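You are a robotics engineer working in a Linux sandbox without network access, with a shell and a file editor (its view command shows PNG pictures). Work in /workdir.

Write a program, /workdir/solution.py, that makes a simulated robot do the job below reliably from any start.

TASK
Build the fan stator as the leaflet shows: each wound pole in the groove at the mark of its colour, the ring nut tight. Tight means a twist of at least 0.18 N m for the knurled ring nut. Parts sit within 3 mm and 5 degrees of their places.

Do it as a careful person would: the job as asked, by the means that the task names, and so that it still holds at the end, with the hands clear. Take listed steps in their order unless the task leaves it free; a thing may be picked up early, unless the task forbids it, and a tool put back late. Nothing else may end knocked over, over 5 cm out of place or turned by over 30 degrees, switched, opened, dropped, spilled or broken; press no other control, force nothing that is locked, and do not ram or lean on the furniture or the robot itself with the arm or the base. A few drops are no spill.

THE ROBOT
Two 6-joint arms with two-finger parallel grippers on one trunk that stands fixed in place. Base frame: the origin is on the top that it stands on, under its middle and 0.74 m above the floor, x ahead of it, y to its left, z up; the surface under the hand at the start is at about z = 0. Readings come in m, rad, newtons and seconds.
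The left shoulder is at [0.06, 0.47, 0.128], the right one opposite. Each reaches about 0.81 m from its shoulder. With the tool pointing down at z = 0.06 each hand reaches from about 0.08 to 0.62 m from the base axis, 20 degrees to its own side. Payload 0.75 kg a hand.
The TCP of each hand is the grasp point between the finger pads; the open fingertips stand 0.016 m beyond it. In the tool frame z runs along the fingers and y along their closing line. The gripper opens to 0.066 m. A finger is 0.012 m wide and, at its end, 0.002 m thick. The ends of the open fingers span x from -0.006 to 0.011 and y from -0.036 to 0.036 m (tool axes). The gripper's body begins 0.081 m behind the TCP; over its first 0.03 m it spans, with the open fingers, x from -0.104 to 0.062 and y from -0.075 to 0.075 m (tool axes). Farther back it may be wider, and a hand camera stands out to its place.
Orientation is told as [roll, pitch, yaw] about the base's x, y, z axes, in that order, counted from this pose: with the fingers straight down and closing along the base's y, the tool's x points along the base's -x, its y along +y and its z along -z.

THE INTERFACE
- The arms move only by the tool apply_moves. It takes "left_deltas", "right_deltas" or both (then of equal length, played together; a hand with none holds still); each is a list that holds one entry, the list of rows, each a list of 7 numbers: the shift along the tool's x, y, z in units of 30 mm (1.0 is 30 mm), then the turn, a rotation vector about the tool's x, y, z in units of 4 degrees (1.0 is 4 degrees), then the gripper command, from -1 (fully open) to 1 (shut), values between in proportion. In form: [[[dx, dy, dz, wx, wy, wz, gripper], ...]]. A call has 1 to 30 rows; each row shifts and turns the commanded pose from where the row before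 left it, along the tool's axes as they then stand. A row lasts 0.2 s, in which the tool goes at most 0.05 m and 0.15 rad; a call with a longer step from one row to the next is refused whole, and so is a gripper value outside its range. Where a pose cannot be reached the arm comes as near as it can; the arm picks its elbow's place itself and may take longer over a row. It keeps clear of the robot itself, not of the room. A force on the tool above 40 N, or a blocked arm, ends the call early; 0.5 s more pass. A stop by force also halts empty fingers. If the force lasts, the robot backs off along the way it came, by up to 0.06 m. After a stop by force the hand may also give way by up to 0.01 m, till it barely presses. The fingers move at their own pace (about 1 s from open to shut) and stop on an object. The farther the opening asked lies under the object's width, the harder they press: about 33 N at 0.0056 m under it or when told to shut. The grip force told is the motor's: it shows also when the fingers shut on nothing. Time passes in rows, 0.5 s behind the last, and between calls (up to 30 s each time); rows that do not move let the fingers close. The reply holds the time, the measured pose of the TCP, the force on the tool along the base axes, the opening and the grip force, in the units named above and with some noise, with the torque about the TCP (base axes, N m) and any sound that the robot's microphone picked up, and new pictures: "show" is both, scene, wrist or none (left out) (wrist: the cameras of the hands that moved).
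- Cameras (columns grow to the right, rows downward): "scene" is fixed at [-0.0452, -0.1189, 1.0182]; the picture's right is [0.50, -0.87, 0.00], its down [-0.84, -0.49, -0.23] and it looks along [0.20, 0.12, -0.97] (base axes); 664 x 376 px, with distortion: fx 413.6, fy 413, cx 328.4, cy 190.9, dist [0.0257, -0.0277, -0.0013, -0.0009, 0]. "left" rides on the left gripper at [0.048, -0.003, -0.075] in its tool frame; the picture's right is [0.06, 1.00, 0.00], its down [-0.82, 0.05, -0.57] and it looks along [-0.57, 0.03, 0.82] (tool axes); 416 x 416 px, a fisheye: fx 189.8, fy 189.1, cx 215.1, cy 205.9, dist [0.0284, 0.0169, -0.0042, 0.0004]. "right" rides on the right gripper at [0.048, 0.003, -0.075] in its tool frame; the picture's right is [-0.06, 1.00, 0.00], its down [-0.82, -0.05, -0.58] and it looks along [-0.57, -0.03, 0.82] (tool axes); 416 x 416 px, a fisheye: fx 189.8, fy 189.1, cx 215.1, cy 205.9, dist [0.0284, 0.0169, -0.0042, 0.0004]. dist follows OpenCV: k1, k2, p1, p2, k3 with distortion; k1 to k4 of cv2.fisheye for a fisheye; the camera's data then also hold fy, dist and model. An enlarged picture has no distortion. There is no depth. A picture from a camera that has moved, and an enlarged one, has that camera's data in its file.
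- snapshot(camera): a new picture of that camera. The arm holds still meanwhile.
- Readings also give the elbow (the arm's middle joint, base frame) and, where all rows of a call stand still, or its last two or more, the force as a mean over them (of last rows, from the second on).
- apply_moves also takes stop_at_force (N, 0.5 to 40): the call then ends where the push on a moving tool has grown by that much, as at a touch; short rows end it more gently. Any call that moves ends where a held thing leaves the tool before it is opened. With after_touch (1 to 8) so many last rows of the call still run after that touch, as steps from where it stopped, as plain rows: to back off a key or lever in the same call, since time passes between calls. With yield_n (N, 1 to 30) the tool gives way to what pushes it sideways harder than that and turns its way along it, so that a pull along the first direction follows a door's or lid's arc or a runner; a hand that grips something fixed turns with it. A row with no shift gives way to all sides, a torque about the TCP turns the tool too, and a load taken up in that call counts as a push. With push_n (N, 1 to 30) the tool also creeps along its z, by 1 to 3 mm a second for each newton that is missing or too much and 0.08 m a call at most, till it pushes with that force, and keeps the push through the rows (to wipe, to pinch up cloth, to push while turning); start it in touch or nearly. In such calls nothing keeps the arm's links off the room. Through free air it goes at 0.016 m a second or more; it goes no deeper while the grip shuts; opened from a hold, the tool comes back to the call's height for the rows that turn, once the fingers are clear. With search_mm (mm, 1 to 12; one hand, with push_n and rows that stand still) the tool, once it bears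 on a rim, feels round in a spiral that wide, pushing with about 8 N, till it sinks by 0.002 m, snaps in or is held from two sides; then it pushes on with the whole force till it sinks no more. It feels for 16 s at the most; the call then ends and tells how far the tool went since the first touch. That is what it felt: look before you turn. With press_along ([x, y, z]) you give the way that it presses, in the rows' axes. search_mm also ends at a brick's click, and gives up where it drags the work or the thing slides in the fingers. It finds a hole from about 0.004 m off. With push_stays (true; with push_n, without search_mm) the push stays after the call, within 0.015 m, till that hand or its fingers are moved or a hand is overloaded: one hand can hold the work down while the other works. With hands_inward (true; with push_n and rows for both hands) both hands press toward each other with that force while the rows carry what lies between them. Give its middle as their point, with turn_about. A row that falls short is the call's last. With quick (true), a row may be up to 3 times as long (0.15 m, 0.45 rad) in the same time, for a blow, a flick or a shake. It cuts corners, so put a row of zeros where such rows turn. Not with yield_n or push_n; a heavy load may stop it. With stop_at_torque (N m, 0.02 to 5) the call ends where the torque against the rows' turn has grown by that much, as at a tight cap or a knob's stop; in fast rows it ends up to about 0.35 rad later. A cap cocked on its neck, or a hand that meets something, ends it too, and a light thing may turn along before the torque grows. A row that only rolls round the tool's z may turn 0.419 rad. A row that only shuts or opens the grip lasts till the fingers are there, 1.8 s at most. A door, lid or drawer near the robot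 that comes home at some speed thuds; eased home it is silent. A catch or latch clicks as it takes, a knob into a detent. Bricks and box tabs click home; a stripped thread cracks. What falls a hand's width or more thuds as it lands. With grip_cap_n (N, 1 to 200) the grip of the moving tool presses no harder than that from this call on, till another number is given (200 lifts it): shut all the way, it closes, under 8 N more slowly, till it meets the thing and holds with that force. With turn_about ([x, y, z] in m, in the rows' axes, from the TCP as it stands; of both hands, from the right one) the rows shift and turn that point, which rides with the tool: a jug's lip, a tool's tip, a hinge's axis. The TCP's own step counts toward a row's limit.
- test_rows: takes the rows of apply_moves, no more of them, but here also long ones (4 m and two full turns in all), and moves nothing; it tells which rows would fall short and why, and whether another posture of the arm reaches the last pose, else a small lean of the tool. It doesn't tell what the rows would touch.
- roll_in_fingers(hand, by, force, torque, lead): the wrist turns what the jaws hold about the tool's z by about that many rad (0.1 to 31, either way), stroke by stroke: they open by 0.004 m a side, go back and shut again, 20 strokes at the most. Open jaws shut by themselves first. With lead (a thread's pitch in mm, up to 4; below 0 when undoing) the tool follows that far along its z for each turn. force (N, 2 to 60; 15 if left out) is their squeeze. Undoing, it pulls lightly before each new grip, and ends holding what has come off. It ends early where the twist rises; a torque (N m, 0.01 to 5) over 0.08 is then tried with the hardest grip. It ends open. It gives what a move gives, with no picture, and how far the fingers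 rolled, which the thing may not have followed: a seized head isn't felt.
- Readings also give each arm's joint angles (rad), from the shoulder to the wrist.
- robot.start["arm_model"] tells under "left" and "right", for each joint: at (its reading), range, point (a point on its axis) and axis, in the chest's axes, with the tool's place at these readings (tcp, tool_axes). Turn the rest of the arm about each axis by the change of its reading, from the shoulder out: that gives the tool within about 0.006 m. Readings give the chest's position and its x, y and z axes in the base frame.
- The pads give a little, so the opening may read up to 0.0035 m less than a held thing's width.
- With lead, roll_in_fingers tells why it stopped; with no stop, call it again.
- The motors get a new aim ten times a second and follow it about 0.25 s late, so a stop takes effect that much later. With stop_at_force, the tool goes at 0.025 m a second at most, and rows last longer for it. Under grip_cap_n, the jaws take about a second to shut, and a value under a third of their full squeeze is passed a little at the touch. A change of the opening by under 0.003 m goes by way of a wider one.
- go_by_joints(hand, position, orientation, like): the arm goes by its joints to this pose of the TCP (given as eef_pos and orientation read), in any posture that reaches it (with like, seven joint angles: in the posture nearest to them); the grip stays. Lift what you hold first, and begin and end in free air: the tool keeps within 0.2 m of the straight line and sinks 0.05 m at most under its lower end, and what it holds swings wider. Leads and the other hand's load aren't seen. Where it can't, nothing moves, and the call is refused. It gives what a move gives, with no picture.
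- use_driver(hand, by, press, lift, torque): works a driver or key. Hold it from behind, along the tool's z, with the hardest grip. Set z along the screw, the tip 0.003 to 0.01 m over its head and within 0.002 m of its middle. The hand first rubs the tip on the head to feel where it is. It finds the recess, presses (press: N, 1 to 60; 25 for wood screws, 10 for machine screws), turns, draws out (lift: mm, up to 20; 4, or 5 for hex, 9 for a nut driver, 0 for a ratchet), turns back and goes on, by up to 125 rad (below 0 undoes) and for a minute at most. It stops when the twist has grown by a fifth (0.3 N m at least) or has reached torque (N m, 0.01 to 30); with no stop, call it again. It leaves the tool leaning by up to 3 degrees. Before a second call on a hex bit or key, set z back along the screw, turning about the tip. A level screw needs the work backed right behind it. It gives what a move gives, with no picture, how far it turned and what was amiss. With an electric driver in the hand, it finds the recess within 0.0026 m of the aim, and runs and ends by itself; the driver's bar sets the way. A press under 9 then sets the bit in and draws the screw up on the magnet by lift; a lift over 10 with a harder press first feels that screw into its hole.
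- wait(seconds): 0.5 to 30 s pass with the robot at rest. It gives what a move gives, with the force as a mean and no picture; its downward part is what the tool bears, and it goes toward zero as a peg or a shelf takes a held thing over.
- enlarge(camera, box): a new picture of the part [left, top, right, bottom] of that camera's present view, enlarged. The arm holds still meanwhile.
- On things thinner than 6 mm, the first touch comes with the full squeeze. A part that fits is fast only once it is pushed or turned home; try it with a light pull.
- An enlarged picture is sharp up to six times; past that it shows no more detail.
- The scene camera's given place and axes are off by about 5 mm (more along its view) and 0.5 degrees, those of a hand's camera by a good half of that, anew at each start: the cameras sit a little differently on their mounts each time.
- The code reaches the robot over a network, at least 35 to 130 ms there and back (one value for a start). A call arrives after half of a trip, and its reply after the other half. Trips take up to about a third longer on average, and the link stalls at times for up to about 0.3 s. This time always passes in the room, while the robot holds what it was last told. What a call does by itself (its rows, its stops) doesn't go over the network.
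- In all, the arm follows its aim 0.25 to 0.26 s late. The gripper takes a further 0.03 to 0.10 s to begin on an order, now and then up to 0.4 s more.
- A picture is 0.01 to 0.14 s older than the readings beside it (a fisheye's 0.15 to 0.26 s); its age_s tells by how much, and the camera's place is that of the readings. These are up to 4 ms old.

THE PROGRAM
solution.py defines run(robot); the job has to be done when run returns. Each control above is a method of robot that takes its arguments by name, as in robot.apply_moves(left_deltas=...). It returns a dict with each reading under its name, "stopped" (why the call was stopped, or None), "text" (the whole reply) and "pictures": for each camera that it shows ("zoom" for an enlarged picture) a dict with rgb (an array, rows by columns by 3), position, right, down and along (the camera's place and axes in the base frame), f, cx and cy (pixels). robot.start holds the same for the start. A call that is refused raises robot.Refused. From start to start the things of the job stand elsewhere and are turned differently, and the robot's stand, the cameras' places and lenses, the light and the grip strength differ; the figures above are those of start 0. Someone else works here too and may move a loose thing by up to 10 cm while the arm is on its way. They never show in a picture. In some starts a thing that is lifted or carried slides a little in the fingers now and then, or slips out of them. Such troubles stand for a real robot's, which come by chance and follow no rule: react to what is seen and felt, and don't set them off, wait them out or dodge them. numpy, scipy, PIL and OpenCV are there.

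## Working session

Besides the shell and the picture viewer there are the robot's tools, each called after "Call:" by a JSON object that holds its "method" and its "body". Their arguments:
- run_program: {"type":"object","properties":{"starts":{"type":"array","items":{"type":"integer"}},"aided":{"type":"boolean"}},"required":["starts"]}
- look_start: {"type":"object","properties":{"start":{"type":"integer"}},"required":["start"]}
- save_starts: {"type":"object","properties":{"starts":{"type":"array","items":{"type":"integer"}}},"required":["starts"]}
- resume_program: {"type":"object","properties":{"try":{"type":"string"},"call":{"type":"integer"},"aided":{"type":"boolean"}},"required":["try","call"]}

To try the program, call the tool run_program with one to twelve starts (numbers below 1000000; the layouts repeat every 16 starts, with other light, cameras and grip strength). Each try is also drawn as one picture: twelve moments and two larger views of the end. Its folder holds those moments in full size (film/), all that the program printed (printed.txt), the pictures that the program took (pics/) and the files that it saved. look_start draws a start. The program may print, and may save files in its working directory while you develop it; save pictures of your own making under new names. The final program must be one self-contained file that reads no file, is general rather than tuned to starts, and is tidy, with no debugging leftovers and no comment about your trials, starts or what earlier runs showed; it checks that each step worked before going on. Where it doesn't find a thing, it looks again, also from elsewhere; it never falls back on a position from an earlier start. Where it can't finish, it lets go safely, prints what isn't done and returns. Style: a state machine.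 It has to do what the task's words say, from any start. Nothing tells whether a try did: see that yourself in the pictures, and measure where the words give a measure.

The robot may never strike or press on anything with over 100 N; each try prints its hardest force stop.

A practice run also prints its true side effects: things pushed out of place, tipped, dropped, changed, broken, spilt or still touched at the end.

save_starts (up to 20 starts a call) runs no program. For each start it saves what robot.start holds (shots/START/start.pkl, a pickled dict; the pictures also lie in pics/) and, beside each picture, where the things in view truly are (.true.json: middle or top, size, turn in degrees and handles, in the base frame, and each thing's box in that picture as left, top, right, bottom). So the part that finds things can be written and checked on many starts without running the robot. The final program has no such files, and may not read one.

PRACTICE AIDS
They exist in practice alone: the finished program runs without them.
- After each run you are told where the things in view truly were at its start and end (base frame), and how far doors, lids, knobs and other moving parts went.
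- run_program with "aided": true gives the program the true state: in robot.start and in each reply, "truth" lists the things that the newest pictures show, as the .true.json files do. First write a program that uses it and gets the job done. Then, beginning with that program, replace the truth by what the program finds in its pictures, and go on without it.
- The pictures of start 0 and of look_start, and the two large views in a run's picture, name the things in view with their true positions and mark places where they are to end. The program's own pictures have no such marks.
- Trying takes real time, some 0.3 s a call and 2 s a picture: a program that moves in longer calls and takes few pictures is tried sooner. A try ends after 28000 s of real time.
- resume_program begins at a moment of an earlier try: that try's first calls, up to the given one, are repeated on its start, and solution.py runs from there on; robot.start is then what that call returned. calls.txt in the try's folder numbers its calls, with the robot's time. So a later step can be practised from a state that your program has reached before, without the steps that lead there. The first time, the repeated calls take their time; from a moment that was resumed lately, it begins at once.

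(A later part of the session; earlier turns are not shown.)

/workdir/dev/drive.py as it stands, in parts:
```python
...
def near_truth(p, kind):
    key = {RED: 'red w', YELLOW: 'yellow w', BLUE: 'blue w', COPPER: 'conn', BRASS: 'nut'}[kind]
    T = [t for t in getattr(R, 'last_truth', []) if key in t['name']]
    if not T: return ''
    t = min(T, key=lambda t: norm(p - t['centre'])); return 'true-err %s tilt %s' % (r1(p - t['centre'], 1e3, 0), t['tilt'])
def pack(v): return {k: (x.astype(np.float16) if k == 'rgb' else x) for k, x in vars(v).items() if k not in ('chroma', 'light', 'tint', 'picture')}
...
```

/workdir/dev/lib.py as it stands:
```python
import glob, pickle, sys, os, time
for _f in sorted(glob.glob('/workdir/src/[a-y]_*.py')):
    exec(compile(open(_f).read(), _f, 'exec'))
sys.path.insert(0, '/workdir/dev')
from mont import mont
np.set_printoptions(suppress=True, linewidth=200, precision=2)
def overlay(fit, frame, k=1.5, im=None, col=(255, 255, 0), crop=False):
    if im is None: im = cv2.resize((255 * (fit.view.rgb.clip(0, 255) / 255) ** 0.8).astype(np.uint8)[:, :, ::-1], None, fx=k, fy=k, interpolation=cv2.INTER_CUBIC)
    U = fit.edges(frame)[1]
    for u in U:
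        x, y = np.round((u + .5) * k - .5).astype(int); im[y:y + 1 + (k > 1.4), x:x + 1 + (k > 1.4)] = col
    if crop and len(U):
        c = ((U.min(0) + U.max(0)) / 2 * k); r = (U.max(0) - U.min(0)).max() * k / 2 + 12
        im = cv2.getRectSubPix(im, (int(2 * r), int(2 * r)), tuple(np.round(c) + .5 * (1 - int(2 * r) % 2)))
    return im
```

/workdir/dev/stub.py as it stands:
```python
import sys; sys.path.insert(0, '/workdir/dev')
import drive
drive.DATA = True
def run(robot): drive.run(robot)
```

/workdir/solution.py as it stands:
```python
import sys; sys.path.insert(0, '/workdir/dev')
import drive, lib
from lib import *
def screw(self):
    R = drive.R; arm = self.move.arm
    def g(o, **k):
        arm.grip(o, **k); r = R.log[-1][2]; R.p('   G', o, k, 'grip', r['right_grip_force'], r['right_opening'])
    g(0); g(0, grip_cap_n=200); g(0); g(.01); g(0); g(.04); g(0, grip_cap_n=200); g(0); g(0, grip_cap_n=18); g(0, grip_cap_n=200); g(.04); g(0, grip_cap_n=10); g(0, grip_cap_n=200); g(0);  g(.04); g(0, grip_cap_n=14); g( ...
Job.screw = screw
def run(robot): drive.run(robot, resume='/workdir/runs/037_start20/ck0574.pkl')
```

```bash
cd /workdir && grep " G " runs/039_start20/log.txt
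```

```text
[575 t858]    G 0 {} grip 15.9 0.0268
[576 t859]    G 0 {'grip_cap_n': 200} grip 21.5 0.0266
[577 t860]    G 0 {} grip 21.4 0.0266
[578 t861]    G 0.01 {} grip 20.8 0.0266
[579 t862]    G 0 {} grip 20.7 0.0266
[580 t863]    G 0.04 {} grip 0.0 0.0397
[581 t864]    G 0 {'grip_cap_n': 200} grip 20.5 0.0268
[582 t865]    G 0 {} grip 20.5 0.0268
[583 t866]    G 0 {'grip_cap_n': 18} grip 21.1 0.0268
[584 t866]    G 0 {'grip_cap_n': 200} grip 20.9 0.0268
[585 t867]    G 0.04 {} grip 0.1 0.0398
[586 t869]    G 0 {'grip_cap_n': 10} grip 10.0 0.027
[587 t870]    G 0 {'grip_cap_n': 200} grip 20.5 0.0268
[588 t870]    G 0 {} grip 20.3 0.0268
[589 t871]    G 0.04 {} grip 0.0 0.0398
[590 t873]    G 0 {'grip_cap_n': 14} grip 12.3 0.027
[591 t874]    G 0 {'grip_cap_n': 200} grip 20.6 0.0268
[592 t875]    G 0.04 {} grip 0.1 0.0398
[593 t877]    G 0.02 {'grip_cap_n': 200} grip 21.3 0.0268
[594 t878]    G 0.023 {} grip 13.2 0.0269
[595 t879]    G 0.024 {} grip 12.8 0.0269
[596 t880]    G 0.015 {} grip 20.6 0.0268
```

```bash
cd /workdir && for s in 19; do echo == $s; awk '/PLAN.*ring nut/{f=1} f' runs/037_start$s/log.txt | grep -v "track hub\|close_in\|STATE screw\|examine.* no \|route" | sed 's/the commanded pose is now the measured one//; s/(right hand): the torque grew by the amount asked//; s/true-err//; s/real [0-9]*//' | cut -c1-175 | head -120; done
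```

```text
== 19
[430 t622]   PLAN ('0.2', 'right', 'ring nut', [210 -394 11], 'up', [-0.0 0.0 1.0], 'z', [0.0 0.0 -1.0], 'y', [-0 1 0], [-3 -1 4], 'op 42', 'seat') cpu 0.2
[430 t622] STATE approach 
[432 t627]   examine right ring nut OK 0.82 [211 -395 9] ('up', [0.00 -0.00 1.00], 'low', [2.2])  [3 -2 2] tilt 0 cpu 1.6
[433 t627] STATE grasp 
[435 t631]   track ring nut True 0.66 [210.2 -395.0 7.7] up [-0.01 -0.00 1.00]  [2 -2 1] tilt 0
[438 t636]   play right {'grip_cap_n': 200} [] tool [208.1 -396.2 6.5] op 0.0265 T -0.05
[440 t639]   load ring nut True [0.62 0.62 0.64] [210.6 -395.5 65.9] up [-0.36 -0.14 0.92]  [4 -1 2] tilt 23 hold [-2.5 -0.8 5.1] [-0.01 -0.00 -1.00] 
[440 t639] STATE carry 
[441 t642]   play right {} ['stopped in row 11 (right hand): the held thing left the tool; '] tool [271.8 -279.4 168.8] op 0.0 T 0.03
[442 t643] PRINT An arm was held up: stopped in row 11 (right hand): the held thing left the tool; 
[442 t643] STATE recover 
[442 t643] STATE put_aside 
[442 t643] STATE lose 
[442 t643] PRINT The ring nut has slipped out of the fingers.
[444 t645]   MISFIT 266.1 109.6 2.0 [88.9 250.9] [2.1 -1.7 -145.9]
[446 t645]   examine right ring nut OK 0.69 [236 -350 9] ('up', [-0.00 -0.00 1.00], 'low', [2.9])  [3 -1 2] tilt 180 cpu 1.3
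[446 t645] STATE choose 
[446 t645]   MISFIT 340.5 -50.0 0.8 [275.8 -199.8] [0.3 -0.8 60.5]
[446 t645]   PLAN ('0.4', 'right', 'ring nut', [236 -350 9], 'up', [-0.0 -0.0 1.0], 'z', [0.0 0.0 -1.0], 'y', [-1 1 0], [-2 -3 4], 'op 42', 'seat') cpu 0.1
[446 t645] STATE approach 
[448 t649]   examine right ring nut OK 0.75 [237 -351 8] ('up', [-0.00 0.00 1.00], 'low', [1.9])  [4 -2 1] tilt 180 cpu 1.6
[449 t649] STATE grasp 
[451 t653]   track ring nut True 0.71 [236.5 -351.0 7.7] up [-0.01 -0.00 1.00]  [4 -2 1] tilt 180
[453 t656]   play right {'grip_cap_n': 200} [] tool [233.2 -353.8 2.8] op 0.0265 T 0.03
[455 t659]   load ring nut True [0.66 0.72 0.65] [236.4 -350.4 66.1] up [-0.20 -0.13 0.97]  [3 -2 1] tilt 166 hold [-1.9 -3.4 1.5] [-0.01 -0.01 -1.00] 
[455 t659] STATE carry 
[458 t667]   MISFIT 1.2 73.5 0.9 [-1.1 0.3] [0.2 -0.9 0.1]
[459 t667]   load ring nut True [0.11 0.70 0.70] [276.7 -11.8 132.0] up [-0.01 -0.00 1.00]  [6 -2 1] tilt 180 hold [-1.4 -2.6 2.2] [0.01 -0.00 -1.00] 
[459 t667] STATE align 
[461 t671]   MISFIT 1.2 28.2 0.5 [0.6 -1.1] [-0.5 -0.0 -0.1]
[462 t671]   load ring nut True [0.61 0.59 0.59] [274.6 -10.6 87.0] up [-0.01 -0.01 1.00]  [6 -2 1] tilt 179 hold [-1.4 -2.7 2.2] [0.01 -0.00 -1.00] 
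[462 t671]   MISFIT 1.2 28.2 0.5 [0.6 -1.0] [-0.5 -0.1 -0.1]
[462 t671] STATE lower 
[464 t676]   play right {'push_n': 3.5} [] tool [276.2 -7.7 70.9] op 0.0265 T 0.01
[466 t677]   MISFIT 1.7 16.4 0.3 [1.7 -0.0] [0.1 -0.3 0.2]
[467 t677]   load ring nut True [0.53 0.55 0.71] [273.7 -10.1 76.0] up [0.01 0.01 1.00]  [6 -2 1] tilt 179 hold [-1.4 -2.7 1.8] [0.00 -0.02 -1.00] 
[467 t677]   MISFIT 1.8 16.8 1.1 [1.8 0.0] [0.8 -0.8 -0.4]
[468 t679] STATE align 
[470 t680]   MISFIT 1.6 23.5 0.4 [-0.7 -1.4] [0.4 -0.1 -0.0]
[471 t680]   load ring nut True [0.65 0.68 0.68] [276.2 -10.8 82.5] up [-0.00 0.01 1.00]  [6 -2 1] tilt 180 hold [-1.4 -2.7 1.8] [0.00 -0.02 -1.00] 
[471 t680]   MISFIT 1.6 23.5 0.4 [-0.7 -1.4] [0.4 -0.1 -0.0]
[474 t688]   land err [-0.3 0.6 2.3] bias [0 -0 -7 1 3 1]
[475 t688]   MISFIT 0.3 29.2 0.2 [0.2 -0.2] [-0.1 -0.2 0.1]
[476 t688]   load ring nut True [0.65 0.60 0.60] [274.7 -11.3 88.3] up [-0.00 -0.00 1.00]  [6 -2 1] tilt 180 hold [-1.4 -2.7 1.8] [0.00 -0.02 -1.00] 
[476 t688]   MISFIT 0.3 29.2 0.2 [0.2 -0.2] [-0.1 -0.2 0.1]
[476 t688] STATE lower 
[478 t693]   play right {'push_n': 3.5} [] tool [277.0 -9.5 57.8] op 0.0265 T 0.0
[480 t694]   MISFIT 0.4 3.1 0.4 [-0.4 -0.1] [-0.3 0.3 0.2]
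[481 t694]   load ring nut True [0.54 0.65 0.69 0.49] [275.1 -11.8 62.1] up [-0.01 -0.01 1.00]  [5 -2 1] tilt 179 hold [-1.5 -2.8 2.1] [0.01 -0.01 -1.00] 
[481 t694]   MISFIT 0.4 2.8 0.7 [-0.4 0.0] [-0.5 0.6 -0.1]
[481 t694] STATE lift_off 
[481 t694] PRINT The thread has not caught the ring nut.
[481 t694]   MISFIT 0.4 2.8 0.7 [-0.4 0.0] [-0.5 0.6 -0.1]
[482 t696]   play right {'grip_cap_n': 6} [] tool [277.1 -9.4 57.9] op 0.027 T -0.03
[484 t699]   play right {'grip_cap_n': 200} [] tool [277.8 -8.8 70.0] op 0.0265 T -0.02
[484 t699] STATE put_aside 
[486 t700]   load ring nut True [0.60 0.66 0.59] [276.0 -10.2 78.9] up [-0.02 -0.00 1.00]  [6 -1 1] tilt 179 hold [-1.3 -2.7 1.8] [0.02 -0.02 -1.00] 
[486 t700] STATE set_down 
[489 t710]   load ring nut True [0.61 0.70 0.69] [249.2 -139.4 72.4] up [0.03 0.01 1.00]  [3 -1 1] tilt 179 hold [-1.5 -3.0 2.2] [0.00 -0.02 -1.00] 
[492 t714]   play right {'push_n': 3} [] tool [247.6 -135.6 11.1] op 0.0265 T 0.04
[497 t720]   examine right ring nut OK 0.67 [250 -137 16] ('up', [-0.00 -0.00 1.00], 'low', [9.5])  [4 -1 1] tilt 180 cpu 2.0
[498 t720] STATE choose 
[498 t720]   MISFIT 128.0 -43.6 0.6 [96.4 -84.3] [-0.3 0.6 -30.2]
[498 t720]   PLAN ('0.6', 'right', 'ring nut', [250 -137 16], 'up', [-0.0 -0.0 1.0], 'z', [0.0 0.0 -1.0], 'y', [-1 1 0], [-3 -2 4], 'op 42', 'seat') cpu 0.1
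[498 t720] STATE approach 
[500 t724]   examine right ring nut OK 0.69 [250 -137 16] ('up', [-0.01 -0.00 1.00], 'low', [9.6])  [4 -1 1] tilt 180 cpu 2.1
[501 t724] STATE grasp 
[503 t728]   track ring nut True 0.65 [250.3 -137.2 15.7] up [-0.01 0.01 1.00]  [4 -1 1] tilt 180
[505 t732]   play right {'grip_cap_n': 200} [] tool [247.6 -135.4 11.8] op 0.0265 T -0.01
[507 t734]   load ring nut True [0.78 0.67 0.74] [249.8 -136.9 75.3] up [0.01 0.01 1.00]  [4 -1 1] tilt 180 hold [-2.2 -1.8 2.7] [-0.01 0.00 -1.00] 
[507 t734] STATE carry 
[510 t743]   MISFIT 1.4 76.4 0.2 [-1.3 -0.4] [-0.1 0.1 -0.2]
[511 t743]   load ring nut True [0.72 0.68 0.71] [275.9 -11.1 135.6] up [-0.01 0.00 1.00]  [5 -2 1] tilt 179 hold [-2.2 -1.9 2.7] [-0.01 0.00 -1.00] 
[511 t743] STATE align 
[513 t747]   MISFIT 0.4 27.6 0.1 [0.4 0.0] [-0.0 0.1 0.2]
[514 t747]   load ring nut True [0.68 0.68 0.72] [274.4 -11.7 86.5] up [-0.01 0.00 1.00]  [5 -2 2] tilt 180 hold [-2.2 -1.9 2.7] [-0.01 0.00 -1.00] 
[514 t747]   MISFIT 0.4 27.6 0.1 [0.4 0.0] [-0.1 0.1 0.2]
[514 t747] STATE lower 
[516 t752]   play right {'push_n': 3.5} [] tool [277.1 -9.7 62.3] op 0.0265 T -0.01
[518 t753]   MISFIT 0.4 6.8 0.3 [0.3 -0.3] [-0.3 0.0 0.2]
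[519 t753]   load ring nut True [0.63 0.67 0.72 0.67] [274.8 -11.7 65.8] up [-0.01 -0.00 1.00]  [6 -2 1] tilt 180 hold [-2.2 -1.9 2.8] [0.00 0.00 -1.00] 
[519 t753]   MISFIT 0.4 6.7 0.6 [0.3 -0.3] [-0.4 0.5 0.0]
[519 t753] STATE start_nut 
[520 t755]   play right {'grip_cap_n': 12} [] tool [277.3 -10.0 62.4] op 0.027 T 0.0
[521 t760]   play right {'push_n': 3} [] tool [275.6 -7.9 54.9] op 0.027 T 0.06
[526 t765]   height ring nut 0.9 0.75  [5 -1 0] tilt 180
[530 t771]   play right {'grip_cap_n': 18} [] tool [278.1 -9.1 58.3] op 0.0273 T 0.04
[531 t778]   play right {'stop_at_torque': 0.12} [] tool [273.0 -14.6 57.2] op 0.0273 T 0.0
[532 t781]   play right {'stop_at_torque': 0.12} [] tool [272.4 -9.7 57.0] op 0.0273 T 0.02
[536 t785]   height ring nut 0.8 0.82  [6 -1 0] tilt 180
[539 t790]   play right {'grip_cap_n': 18} [] tool [278.3 -9.3 57.9] op 0.027 T 0.02
[540 t797]   play right {'stop_at_torque': 0.12} [] tool [273.4 -14.4 59.2] op 0.027 T 0.0
[541 t800]   play right {'stop_at_torque': 0.12} [] tool [272.4 -9.8 60.3] op 0.027 T -0.03
[545 t804]   height ring nut 0.9 0.72  [5 -1 0] tilt 180
[547 t808]   play right {'grip_cap_n': 18} [] tool [277.7 -9.4 57.8] op 0.027 T 0.03
[548 t815]   play right {'stop_at_torque': 0.12} [] tool [272.3 -14.7 58.3] op 0.027 T -0.01
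[549 t819]   play right {'stop_at_torque': 0.12} [] tool [271.4 -10.4 58.9] op 0.027 T 0.03
[553 t823]   height ring nut 0.9 0.70  [5 -2 0] tilt 180
[556 t828]   play right {'grip_cap_n': 18} [] tool [276.4 -10.8 55.7] op 0.027 T -0.05
[557 t835]   play right {'stop_at_torque': 0.12} [] tool [272.6 -14.3 54.9] op 0.027 T 0.06
[558 t838]   play right {'stop_at_torque': 0.12} [] tool [272.3 -11.1 54.4] op 0.0267 T 0.07
[563 t843]   SEARCH hub right True [275.2 -12.0 0.0] cpu 1.1
[565 t843]   height ring nut 0.9 0.68  [6 -2 0] tilt 180
[567 t848]   play right {'grip_cap_n': 18} [] tool [277.4 -10.2 57.6] op 0.0273 T 0.03
[568 t855]   play right {'stop_at_torque': 0.12} [] tool [273.1 -14.2 57.7] op 0.0273 T 0.0
[569 t858]   play right {'stop_at_torque': 0.12} [] tool [271.8 -9.5 56.9] op 0.0273 T 0.04
[574 t862]   SEARCH hub right True [274.8 -12.0 0.0] cpu 1.1
[576 t862]   height ring nut 0.9 0.71  [5 -2 1] tilt 180
[579 t869] STATE lift_off 
[579 t869] PRINT The thread has not caught the ring nut.
[579 t869]   MISFIT 1.0 0.9 0.2 [-0.5 -0.8] [0.1 0.2 0.1]
[580 t871]   play right {'grip_cap_n': 6} [] tool [277.3 -9.1 59.0] op 0.0273 T 0.03
[582 t874]   play right {'grip_cap_n': 200} [] tool [277.4 -8.8 71.9] op 0.0267 T -0.01
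[582 t874] STATE put_aside 
[584 t875]   load ring nut True [0.45 0.69 0.70] [275.0 -10.1 79.9] up [0.01 -0.01 -1.00]  [5 -1 1] tilt 179 hold [-2.4 2.1 9.0] [-0.01 -0.00 1.00] 
[584 t875] STATE set_down 
[587 t884]   load ring nut True [0.60 0.67 0.63] [148.3 11.9 63.0] up [0.00 -0.00 -1.00]  [4 -1 1] tilt 180 hold [-2.5 2.4 8.6] [-0.01 0.01 1.00] 
[590 t888]   play right {'push_n': 3} [] tool [146.6 11.9 4.8] op 0.0267 T -0.04
[595 t894]   examine right ring nut OK 0.74 [150 13 8] ('up', [-0.00 0.00 -1.00], 'low', [1.3])  [5 -1 1] tilt 180 cpu 2.0
[596 t894] STATE choose 
```

```bash
cd /workdir && cp dev/stub.py solution.py && wc -l src/* && cat src/m_job*.py
```

```text
    86 src/a_geometry.py
   187 src/b_shapes.py
   236 src/c_camera.py
   176 src/d_finders.py
   263 src/e_arm.py
    32 src/f_calibration.py
   231 src/g_bench.py
   245 src/h_lookout.py
   239 src/i_planner.py
   589 src/m_job.py
  2284 total
# ---------------------------------------------------------------- the job

# Places that the survey looks at, from the middle of the bench and mirrored for the right side.
SURVEY_PLACES = [(0.10, 0.25), (-0.13, 0.20), (0.0, 0.40), (-0.1, 0.0), (0.22, 0.35), (-0.25, 0.3), (0.05, 0.1)]
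# The last joint's angle at the start of a stroke on the nut, and the stroke's length (rad).
STROKE_START, STROKE = -2.7, 5.4
# Twists in N m: 0.18 counts as tight. The nut gets an ample one, or a safe one again and again where the pads slip first.
AMPLE_TWIST, SAFE_TWIST, WRIST_FRICTION = 0.28, 0.22, 0.06
MOST_TRIES = 16


class Job:
    """A state machine: each state is a method that returns the next state, or None at the end."""

    def __init__(self, robot):
        self.robot, self.scene = robot, Eye(robot, "scene")
        self.arms = [Arm(robot, side) for side in ("left", "right")]
        self.bench = Bench(self.arms, shift(0.25 * X))
        self.lookout, self.planner = Lookout(self.bench), None
        self.chance = np.random.default_rng(0)
        self.busy = list(self.arms)
        self.move, self.resume = None, self.find_hub
        self.tries = self.fittings = self.searches = self.inspections = 0
        self.nut_heights = []
        self.tight = self.hub_lost = False

    def step(self, state):
        try:
            return state()
        except (Halted, self.robot.Refused) as trouble:
            print("An arm was held up:", trouble)
            self.tries += 1
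            return self.recover if self.tries < MOST_TRIES else self.give_up("the arms are held up again and again")

    # ------------------------------------------------------------ moves

    def reach(self, arm, frames, costs=0.0):
        """Takes the arm to the nearest of these tool frames that it can get to; returns whether there was one."""
        joints = arm.solve(np.array(frames))
        costs = np.where(arm.allows(joints), costs + np.abs(joints - arm.joints) @ (1, 1, 1, 0.4, 0.4, 0.25), np.inf)
        order = np.argsort(costs)[:min(80, np.isfinite(costs).sum())]
        if len(order):
            order = order[self.bench.clearance(arm, joints[order], WIDEST, arm.load, floor=0.05) > 0.01]
        return any(self.travel(arm, joints[index]) for index in order[:3])

    def travel(self, arm, joints):
        way = arm.allows(joints, -0.06) and self.bench.route(arm, joints)
        if way:
            arm.follow(way)
        return bool(way)

    def park(self, arm):
        places = [tool_down(yaw * DEG, (0.34, arm.outward * y, 0.19)) for y in (0.42, 0.36) for yaw in range(-180, 180, 45)]
        parked = self.reach(arm, places, np.repeat([0, 1], 8))
        if parked and arm in self.busy:
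            self.busy.remove(arm)
        return parked

    def take_turn(self, arm):
        """Clears the middle of the bench for this arm."""
        for other in self.busy[:]:
            if other is not arm and other in self.arms:
                self.park(other)
        if arm and arm not in self.busy:
            self.busy.append(arm)

    def overlook(self, arm, point, distance, whim=0.0):
        """Aims the hand's camera at the point from above; the whim makes it pick another side each time."""
        leans = np.array([(0, 20), (0, 5), (0, 35), (0, -10), (20, 20), (-20, 20)])
        frames = arm.sightlines(point, distance, leans)
        self.take_turn(arm)
        arm.opening_asked = WIDEST
        slant = np.tile(norm(leans - leans[0]) / 30, len(frames) // len(leans))
        return self.reach(arm, frames, slant + whim * self.chance.random(len(frames)))

    def nearest_arm(self, point):
        return min(self.arms, key=lambda arm: norm(arm.shoulder - point))

    def withdraw(self, arm, opening):
        """Opens the fingers, draws them back from the part and raises the hand."""
        arm.let_go(opening)
        for frame in arm.stages(arm.tool)[1:3]:
            arm.glide(frame, 0.008, free=False)

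    def sight_load(self, doubt=0.2 * MM, guided=None):
        """Measures how the part sits in the hand; returns whether it is there and held as it was taken."""
        arm = self.move.arm
        return self.move.grasp.width - arm.opening < 6 * MM and self.lookout.track_load(arm, doubt, guided)

    # ------------------------------------------------------------ getting to know the place

    def find_hub(self):
        right = self.arms[1]
        for arm in self.arms:
            arm.synchronise()
        found = self.lookout.search_hub(self.scene)
        for attempt in range(4):
            if not found:
                self.bench.middle[1] = -0.1
                self.overlook(right, self.bench.hub[:3, 3] - 0.05 * Y * attempt, 0.33, attempt)
                found = self.lookout.search_hub(right) or self.lookout.search_hub(self.scene)
        if not found:
            return self.give_up("the hub stand was not found")
        self.bench.centre_on_hub()
        self.resume = self.clear_arms
        return self.clear_arms

    def clear_arms(self):
        for arm in self.arms[::-1] + self.arms[1:]:
            if arm in self.busy:
                self.park(arm)
        for arm in self.busy:
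            print(f"The {arm.name} arm has no room to unfold and stays where it is.")
        self.arms = [arm for arm in self.arms if arm not in self.busy]
        self.resume = self.calibrate
        return self.calibrate if self.arms else self.give_up("no arm can move")

    def calibrate(self):
        calibration = Calibration(self.bench.arms, self.bench.hub)
        for arm in self.arms:
            self.take_turn(arm)
            leans = np.array(list(itertools.product((-20, 0, 20), (-5, 15, 35))))
            visited, count, tips_found = [], 0, False
            while count < 6 and len(visited) < 12:
                frames = arm.sightlines(apply(self.bench.hub, DISC_TOP * Z), 0.24 if count else 0.27, leans)
                apart = [norm((arm.solve(frames) - joints) * (2, 2, 2, 1, 1, 0.5)) for joints in visited]
                if not self.reach(arm, frames, -6 * np.min(apart, 0) if visited else 0):
                    break
                visited.append(arm.joints)
                seen = self.lookout.sight_hub(arm)
                if seen is not None:
                    calibration.add(arm, seen)
                    self.bench.hub = calibration.hub
                    count += 1
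                if count >= 4:
                    self.bench.paint(arm.snapshot())
                    tips_found = arm.find_fingertips() if count == 6 or not tips_found else True
            if count < 3:
                return self.give_up(f"the {arm.name} camera could not be calibrated")
        self.bench.centre_on_hub()
        self.bench.outline_leaflet()
        self.planner, self.resume = Planner(self.bench, self.arms), self.survey
        return self.survey

    def survey(self):
        for number, (x, y) in enumerate(SURVEY_PLACES):
            for side in (-1, 1) if number % 2 == 0 else (1, -1):
                point = self.bench.middle + (x, side * y, 0)
                arm = self.nearest_arm(point)
                wanted = self.lookout.missing() or (number < 2 and not self.searches)
                if wanted and self.overlook(arm, point, 0.3, self.searches):
                    self.lookout.look(arm)
        self.bench.outline_leaflet()
        self.bench.outline_flats()
        self.searches += 1
        self.resume = self.choose
        return self.choose

    def refind_hub(self):
        """Looks from several sides for a hub stand that is no longer where it was."""
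        self.tries += 1
        for whim in range(4):
            if whim == 1:
                self.take_turn(None)
                self.lookout.search_hub(self.scene)
            arm = self.nearest_arm(self.bench.hub[:3, 3])
            if self.overlook(arm, self.bench.hub[:3, 3], 0.28, whim) and self.lookout.spot_hub(arm):
                self.hub_lost = False
                self.lookout.look(arm)
                return self.choose
        return self.give_up("the hub stand is no longer to be found")

    # ------------------------------------------------------------ fetching a part

    def choose(self):
        if self.hub_lost:
            return self.refind_hub
        parts = self.bench.parts
        seated = collections.Counter(part.kind for part in parts if part.seat is not None)
        kind = next((kind for kind in LEAFLET_STEPS if seated[kind] < LEAFLET_STEPS.count(kind)), None)
        if kind is None:
            return self.inspect if self.tight else self.visit_nut
        if kind == COPPER and not self.inspections:
            return self.inspect
        self.tries += 1
        loose = [part for part in parts if part.kind == kind and part.seat is None]
        if self.tries > MOST_TRIES:
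            return self.give_up(f"a {NAMES[kind]} could not be " + ("brought to the hub" if loose else "found"))
        if not loose:
            self.tries += 3
            return self.survey
        if kind == BRASS and (np.array(self.misfit(loose[0], shift(NUT_SEAT * Z))) < (4 * MM, 20 * MM, 6 * DEG)).all():
            loose[0].seat = inverse(self.bench.hub) @ loose[0].frame
            return self.visit_nut
        self.move, self.fittings, self.nut_heights = self.planner.next_move(loose), 0, []
        if self.move:
            return self.approach
        self.tries += 3
        for part in loose:
            arm = self.nearest_arm(part.middle)
            if self.overlook(arm, part.middle, 0.2, 1.5):
                self.lookout.check_on(arm, part)
        loose = [part for part in loose if part in parts]
        self.move = loose and (self.planner.next_move(loose) or self.planner.clearing_move(loose))
        return self.approach if self.move else self.choose

    def approach(self):
        _, arm, part, grasp, _, _ = self.move
        self.take_turn(arm)
        arm.opening_asked = grasp.opening
        planned = part.frame @ grasp.frame
        if not self.travel(arm, arm.solve(arm.stages(planned)[2])):
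            self.planner.failed.append((arm, planned))
            return self.choose
        self.lookout.check_on(arm, part)
        if part not in self.bench.parts:
            return self.choose
        if part.shape is not POLE:
            part.frame = spun_like(part.frame, planned @ inverse(grasp.frame))
        moved = difference(part.frame @ grasp.frame, planned)
        unchanged = norm(moved[:3]) < 18 * MM and norm(moved[3:]) < 12 * DEG
        return self.grasp if unchanged and self.planner.allows(arm, part, part.frame, grasp) else self.choose

    def grasp(self):
        _, arm, part, grasp, _, _ = self.move
        arm.glide(arm.stages(part.frame @ grasp.frame)[1])
        planned = part.frame @ grasp.frame
        if not self.lookout.track(arm, part) or norm(difference(part.frame @ grasp.frame, planned)[:3]) > 9 * MM:
            arm.glide(arm.stages(planned)[2])
            return self.choose
        arm.close_in(part.frame @ grasp.frame)
        arm.grip(0, grip_cap_n=200)
        if not -4.5 * MM < arm.opening - grasp.width < 3 * MM:
            self.planner.failed.append((arm, planned))
            self.withdraw(arm, grasp.opening)
            return self.choose
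        arm.take(part, centred(inverse(arm.tool) @ part.frame, grasp))
        arm.glide(arm.stages(arm.tool)[3], 0.008)
< truncated lines 273-312 >
...tand @ inverse(part.hold)))
            return self.put_aside
        if not self.sight_load() and arm.opening < 1 * MM:
            return self.lose
        self.lookout.look(arm, 0.25)
        if self.bench.gap(apply(stand, part.shape.corners), part).min() < 4 * MM:
            return self.put_aside
        arm.glide(shift(8 * MM * Z) @ stand @ inverse(part.hold))
        arm.press(3)
        self.withdraw(arm, min(grasp.opening, grasp.width + 12 * MM))
        self.lookout.check_on(arm, part)
        return self.choose

    # ------------------------------------------------------------ fitting a part to the hub

    def aim(self, height):
        """The tool's frame that puts the held part this far above its seat."""
        part = self.move.part
        play = 0.5 * MM * X * (part.shape is POLE)
        return self.bench.hub @ self.move.seat @ shift(play + height * Z) @ inverse(part.hold)

    def misfit(self, part, seat):
        """How far a part's inner end lies beside its seat, how far above it, and by what angle it is off."""
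        frame = inverse(self.bench.hub @ seat) @ part.frame
        if part.shape is not POLE:
            return norm(frame[:2, 3]), frame[2, 3], np.arccos(min(frame[2, 2], 1))
        off = apply(frame, DOVETAIL) - DOVETAIL
        return norm(off[:2] - (0.4 * MM, 0)), off[2], norm(turn_vector(frame[:3, :3]))

    def measure(self):
        """Measures hub and held part from one place; returns whether both are as the move needs them."""
        _, arm, part, _, _, seat = self.move
        self.hub_lost = not self.lookout.spot_hub(arm)
        height = self.misfit(part, seat)[1]
        guided = self.bench.hub @ seat @ shift(height * Z) if height < FIRST_TOUCH[part.shape] - 5 * MM else None
        return not self.hub_lost and self.sight_load(guided=guided)

    def carry(self):
        arm, part = self.move.arm, self.move.part
        height = LET_GO[part.shape] + LIFT
        if part.shape is NUT:
            ahead = arm.solve(self.aim(height))[5] * arm.signs[5] - STROKE_START
            self.move = self.move._replace(seat=self.move.seat @ pose(turn(Z * np.nan_to_num(ahead))))
        return self.align if self.travel(arm, arm.solve(self.aim(height))) and self.measure() else self.put_aside

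    def align(self):
        """Brings the part over its seat, till the pictures show it there."""
        arm, part = self.move.arm, self.move.part
        self.fittings += 1
        height = LINE_UP[part.shape]
        if self.fittings > 4 or not arm.allows(arm.solve(np.array([self.aim(height), self.aim(0)])), -0.06).all():
            return self.put_aside
        if norm((self.aim(height) - arm.tool)[:2, 3]) > 6 * MM:
            arm.rise_to(self.aim(LET_GO[part.shape] + LIFT)[2, 3])
            arm.glide(self.aim(LET_GO[part.shape] + LIFT))
        arm.glide(self.aim(height), 0.008)
        for _ in range(4):
            if not self.measure():
                return self.put_aside
            beside, _, angle = self.misfit(part, self.move.seat)
            if beside < 1.2 * MM and angle < 2 * DEG:
                break
            arm.land(self.aim(height), 0.8 * MM)
        return self.lower

    def lower(self):
        """Lets the part down till it bears, feels for the opening if need be, and measures how deep it went."""
        arm, part = self.move.arm, self.move.part
        touch, deep = FIRST_TOUCH[part.shape], LET_GO[part.shape] + 2.5 * MM
        arm.glide(self.aim(touch + 2.5 * MM), 0.004)
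        arm.press(3.5, rows=14 if part.shape is POLE else 6)
        for pushes_left in range(3, -1, -1):
            if not self.measure():
                return self.put_aside
            beside, height, angle = self.misfit(part, self.move.seat)
            if part.shape is NUT and height < 6 * MM:
                return self.lift_off
            if height < deep and beside < 1.8 * MM and angle < (3 if part.shape is NUT else 7) * DEG:
                return self.start_nut if part.shape is NUT else self.release
            if part.shape is NUT or beside > 3.5 * MM or angle > 7 * DEG or not pushes_left:
                break
            if height > touch - 3.5 * MM:
                if pushes_left < 3:
                    break
                arm.press(4, rows=3, search_mm=3)
            elif part.shape is RING:
                arm.glide(shift((LET_GO[RING] - height) * Z) @ arm.tool, 0.004, free=False)
            else:
                arm.press(8 - pushes_left, rows=12)
        arm.rise_to(arm.tool[2, 3] + LINE_UP[part.shape] - height)
        return self.align

    def release(self):
        self.withdraw(self.move.arm, min(self.move.grasp.width + 10 * MM, WIDEST))
        return self.check_seat

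    def check_seat(self):
        """Looks, from several sides if need be, whether the part that was let go is on its seat."""
        _, arm, part, _, _, seat = self.move
        height = self.seat_height(arm, part, seat)
        if height is not None and (height < 3.5 * MM or part.shape is NUT):
            part.seat = seat @ shift(height * Z * (part.shape is NUT))
            part.frame = self.bench.hub @ part.seat
            self.tries *= part.shape is NUT
        else:
            part.seat = None
            self.lookout.check_on(arm, part)
        return self.choose

    def seat_height(self, arm, part, seat):
        for whim in range(3):
            if whim and not self.overlook(arm, apply(self.bench.hub @ seat, part.shape.centre), 0.16, whim):
                continue
            if self.lookout.spot_hub(arm):
                height = self.lookout.height_over(arm, part, seat)
                if height is not None:
                    return height
        return None

    # ------------------------------------------------------------ screwing the nut down

    @property
    def nut(self):
        return next(part for part in self.bench.parts if part.kind == BRASS)

    def lift_off(self):
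        """Takes back, with a light pull, a nut that the thread has not caught; one that slid over it is upside down."""
        arm, nut = self.move.arm, self.nut
        print("The thread has not caught the ring nut.")
        if self.misfit(nut, self.move.seat)[1] < 6 * MM:
            nut.frame = nut.frame @ turned_over(NUT)
        arm.grip(0, grip_cap_n=6)
        arm.take(nut, inverse(arm.tool) @ nut.frame)
        arm.rise_to(arm.tool[2, 3] + 15 * MM)
        arm.grip(0, grip_cap_n=200)
        return self.put_aside

    def start_nut(self):
        """Turns the nut onto the thread before it is let go for the first time."""
        arm, nut = self.move.arm, self.move.part
        arm.grip(0, grip_cap_n=12)
        arm.roll(STROKE_START + STROKE - arm.rolled, 0.3, push_n=3)
        arm.let_go(42 * MM)
        nut.seat = inverse(self.bench.hub) @ nut.frame
        return self.screw

    def visit_nut(self):
        """Comes back to a nut that is on the shaft but not yet tight."""
        arm = self.nearest_arm(self.nut.middle)
        self.move = Move(0, arm, self.nut, self.planner.grasps[NUT][0], None, shift(NUT_SEAT * Z))
        self.tries += 1
        if self.tries > MOST_TRIES:
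            return self.give_up("the ring nut could not be screwed down")
        self.take_turn(arm)
        arm.opening_asked = 42 * MM
        if not self.travel(arm, arm.solve(shift(HOVER * Z) @ self.over_nut())):
            raise Halted("there is no way to the nut")
        if self.nut_height() is None:
            return self.check_seat
        arm.glide(self.over_nut(), 0.008, free=False)
        return self.screw

    def nut_height(self):
        arm = self.move.arm
        return self.lookout.height_over(arm, self.nut, self.move.seat) if self.lookout.spot_hub(arm) else None

    def over_nut(self, roll=STROKE_START):
        """The tool's frame at this roll of the last joint, about on the nut's axis; the fingertips clear the ring."""
        arm, foot = self.move.arm, self.nut.frame[:3, 3]
        height = max(foot[2] + 2.5 * MM, apply(self.bench.hub, NUT_SEAT * Z)[2] + 3.5 * MM) - foot[2]
        upright = pose(self.bench.hub[:3, :3], foot) @ tool_down(0, height * Z)
        offset = shift(arm.tips * (0.65, 1, 0))
        ahead = arm.solve(upright @ offset)[5] * arm.signs[5] - roll
        return upright @ pose(turn(-Z * ahead)) @ offset

    def off_nut(self):
        """How far the fingers have got beside the nut."""
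        arm = self.move.arm
        return norm((self.over_nut(arm.rolled) - arm.tool)[:2, 3])

    def screw(self):
        """One stroke: back with open fingers, a look at the nut, and forward under a moderate grip."""
        arm, heights = self.move.arm, self.nut_heights
        arm.let_go(42 * MM)
        if self.off_nut() > 4 * MM:
            arm.glide(self.over_nut(arm.rolled), 0.005, free=False)
        arm.roll(STROKE_START - arm.rolled, 0.41)
        height = self.nut_height()
        if height is None:
            return self.release
        if len(heights) > 30:
            return self.give_up("the ring nut does not go down")
        heights.append(height)
        self.nut.seat = inverse(self.bench.hub) @ self.nut.frame
        arm.close_in(self.over_nut())
        if len(heights) > 5 and (max(heights[-6:]) < 2.5 * MM or min(heights[-6:]) > 9.5 * MM):
            return self.lift_off
        arm.grip(0, grip_cap_n=18)
        if abs(arm.opening - 27 * MM) > 3 * MM:
            return self.release
        if abs(apply(inverse(arm.tool), self.nut.middle)[0]) > 5.5 * MM:
            return self.screw
        if height > 10 * MM:
            arm.roll(STROKE, 0.3, push_n=3)
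            return self.screw
        if height > 3 * MM:
            return self.tighten if arm.roll(STROKE, 0.19, stop_at_torque=0.12) else self.screw
        return self.tighten if arm.roll(STROKE - 1, 0.1, stop_at_torque=0.12) else self.screw

    def tighten(self):
        """Grips hard and turns in small steps till the wrist feels the twist."""
        arm = self.move.arm
        if arm.opening < 26 * MM or self.off_nut() > 7 * MM:
            return self.screw
        arm.grip(0, grip_cap_n=200)
        twists = [0.0]
        while len(twists) < 30 and arm.rolled < STROKE_START + STROKE + 0.2 and arm.opening > 25 * MM:
            arm.roll(0.02 if twists[-1] > 0.1 else 0.05, 0.05)
            twists.append(arm.torque[2] - WRIST_FRICTION)
            if twists[-1] > AMPLE_TWIST or sum(twist > SAFE_TWIST for twist in twists) > 5:
                self.tight = True
                arm.synchronise()
                self.withdraw(arm, 42 * MM)
                self.nut.seat = shift(NUT_SEAT * Z)
                return self.inspect
        arm.synchronise()
        return self.screw

    # ------------------------------------------------------------ ends

    def inspect(self):
        """Looks over all that is on the hub, before the ring goes on and at the end."""
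        arm, fitted = self.move.arm, [part for part in self.bench.parts if part.seat is not None]
        self.inspections += 1
        misfits = {}
        for whim in range(3):
            unseen = [part for part in fitted if part not in misfits]
            if unseen and self.overlook(arm, apply(self.bench.hub, HUB_TOP * Z), 0.17, whim) and self.lookout.spot_hub(arm):
                misfits.update(self.lookout.seatings(arm, unseen))
        twists = {part: twist for part, (height, twist) in misfits.items() if part.shape is POLE and height < 4 * MM}
        for part, twist in twists.items():
            if abs(twist) > 2.5 * DEG and self.inspections < 9:
                move = self.planner.direct(part, part.frame, [[part.seat]])[0]
                if move:
                    untwist = nudged(np.eye(4), np.r_[0, 0, 0, -twist * Z], DOVETAIL)
                    self.move = move._replace(grasp=move.grasp._replace(frame=untwist @ move.grasp.frame))
                    return self.straighten
        if not self.tight:
            for part in fitted:
                if part not in twists and len(twists) > 5:
                    part.seat = None
            return self.choose
        faults = [part for part in fitted if part not in misfits or misfits[part][0] > 4 * MM or abs(misfits[part][1]) > 5 * DEG]
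        self.park(arm)
        for part in faults:
            print(f"Not done: a {part.name} does not show square on its seat.")
        if not faults:
            print("The stator is built and the ring nut is tight.")
        return None

    def straighten(self):
        """Squares a pole that is twisted in its groove, by closing the fingers on it where it should be."""
        _, arm, part, grasp, _, _ = self.move
        self.take_turn(arm)
        arm.opening_asked = grasp.opening
        if self.travel(arm, arm.solve(arm.stages(part.frame @ grasp.frame)[2])) and self.lookout.track(arm, part):
            arm.glide(arm.stages(part.frame @ grasp.frame)[1])
            if self.lookout.track(arm, part):
                arm.close_in(part.frame @ grasp.frame)
                arm.grip(0, grip_cap_n=20)
            self.withdraw(arm, grasp.opening)
        return self.inspect

    def recover(self):
        """Notes what was being tried, and gets the hands back into free air after a stop."""
        if self.move:
            _, arm, part, grasp, stand, _ = self.move
            self.planner.failed.append((arm, (stand if arm.load and stand is not None else part.frame) @ grasp.frame))
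        for arm in self.busy:
            if arm.load:
                return self.put_aside
            if arm in self.arms and arm.tool[2, 3] < 0.1:
                if arm.opening_asked < arm.opening:
                    arm.let_go(min(arm.opening + 10 * MM, WIDEST))
                arm.rise_to(0.1)
        return self.resume

    def give_up(self, reason):
        """Lets go of what is held, clears the hands away and tells what is left to do."""
        for arm in self.arms:
            with contextlib.suppress(Halted, self.robot.Refused):
                if arm.load:
                    points = apply(arm.load.hold, arm.load.shape.corners)
                    for _ in range(4):
                        room = self.bench.clearance(arm, arm.joints[None], arm.opening, arm.load, points)[0]
                        arm.glide(shift(-max(room, 0) * Z) @ arm.tool, 0.008, free=False)
                    arm.press(3, rows=14)
                if arm.tool[2, 3] < 0.1 or arm.load:
                    arm.let_go(min(arm.opening + 12 * MM, WIDEST))
                    arm.rise_to(arm.tool[2, 3] + 0.06)
                self.park(arm)
        left = collections.Counter(NAMES[kind] for kind in LEAFLET_STEPS)
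        left.subtract(part.name for part in self.bench.parts if part.seat is not None)
        print(f"Not done, because {reason}. Still to fit:", ", ".join(left.elements()) or "nothing", "- the nut is not tight.")
        return None


def run(robot):
    job = Job(robot)
    state = job.find_hub
    while state:
        state = job.step(state)
```

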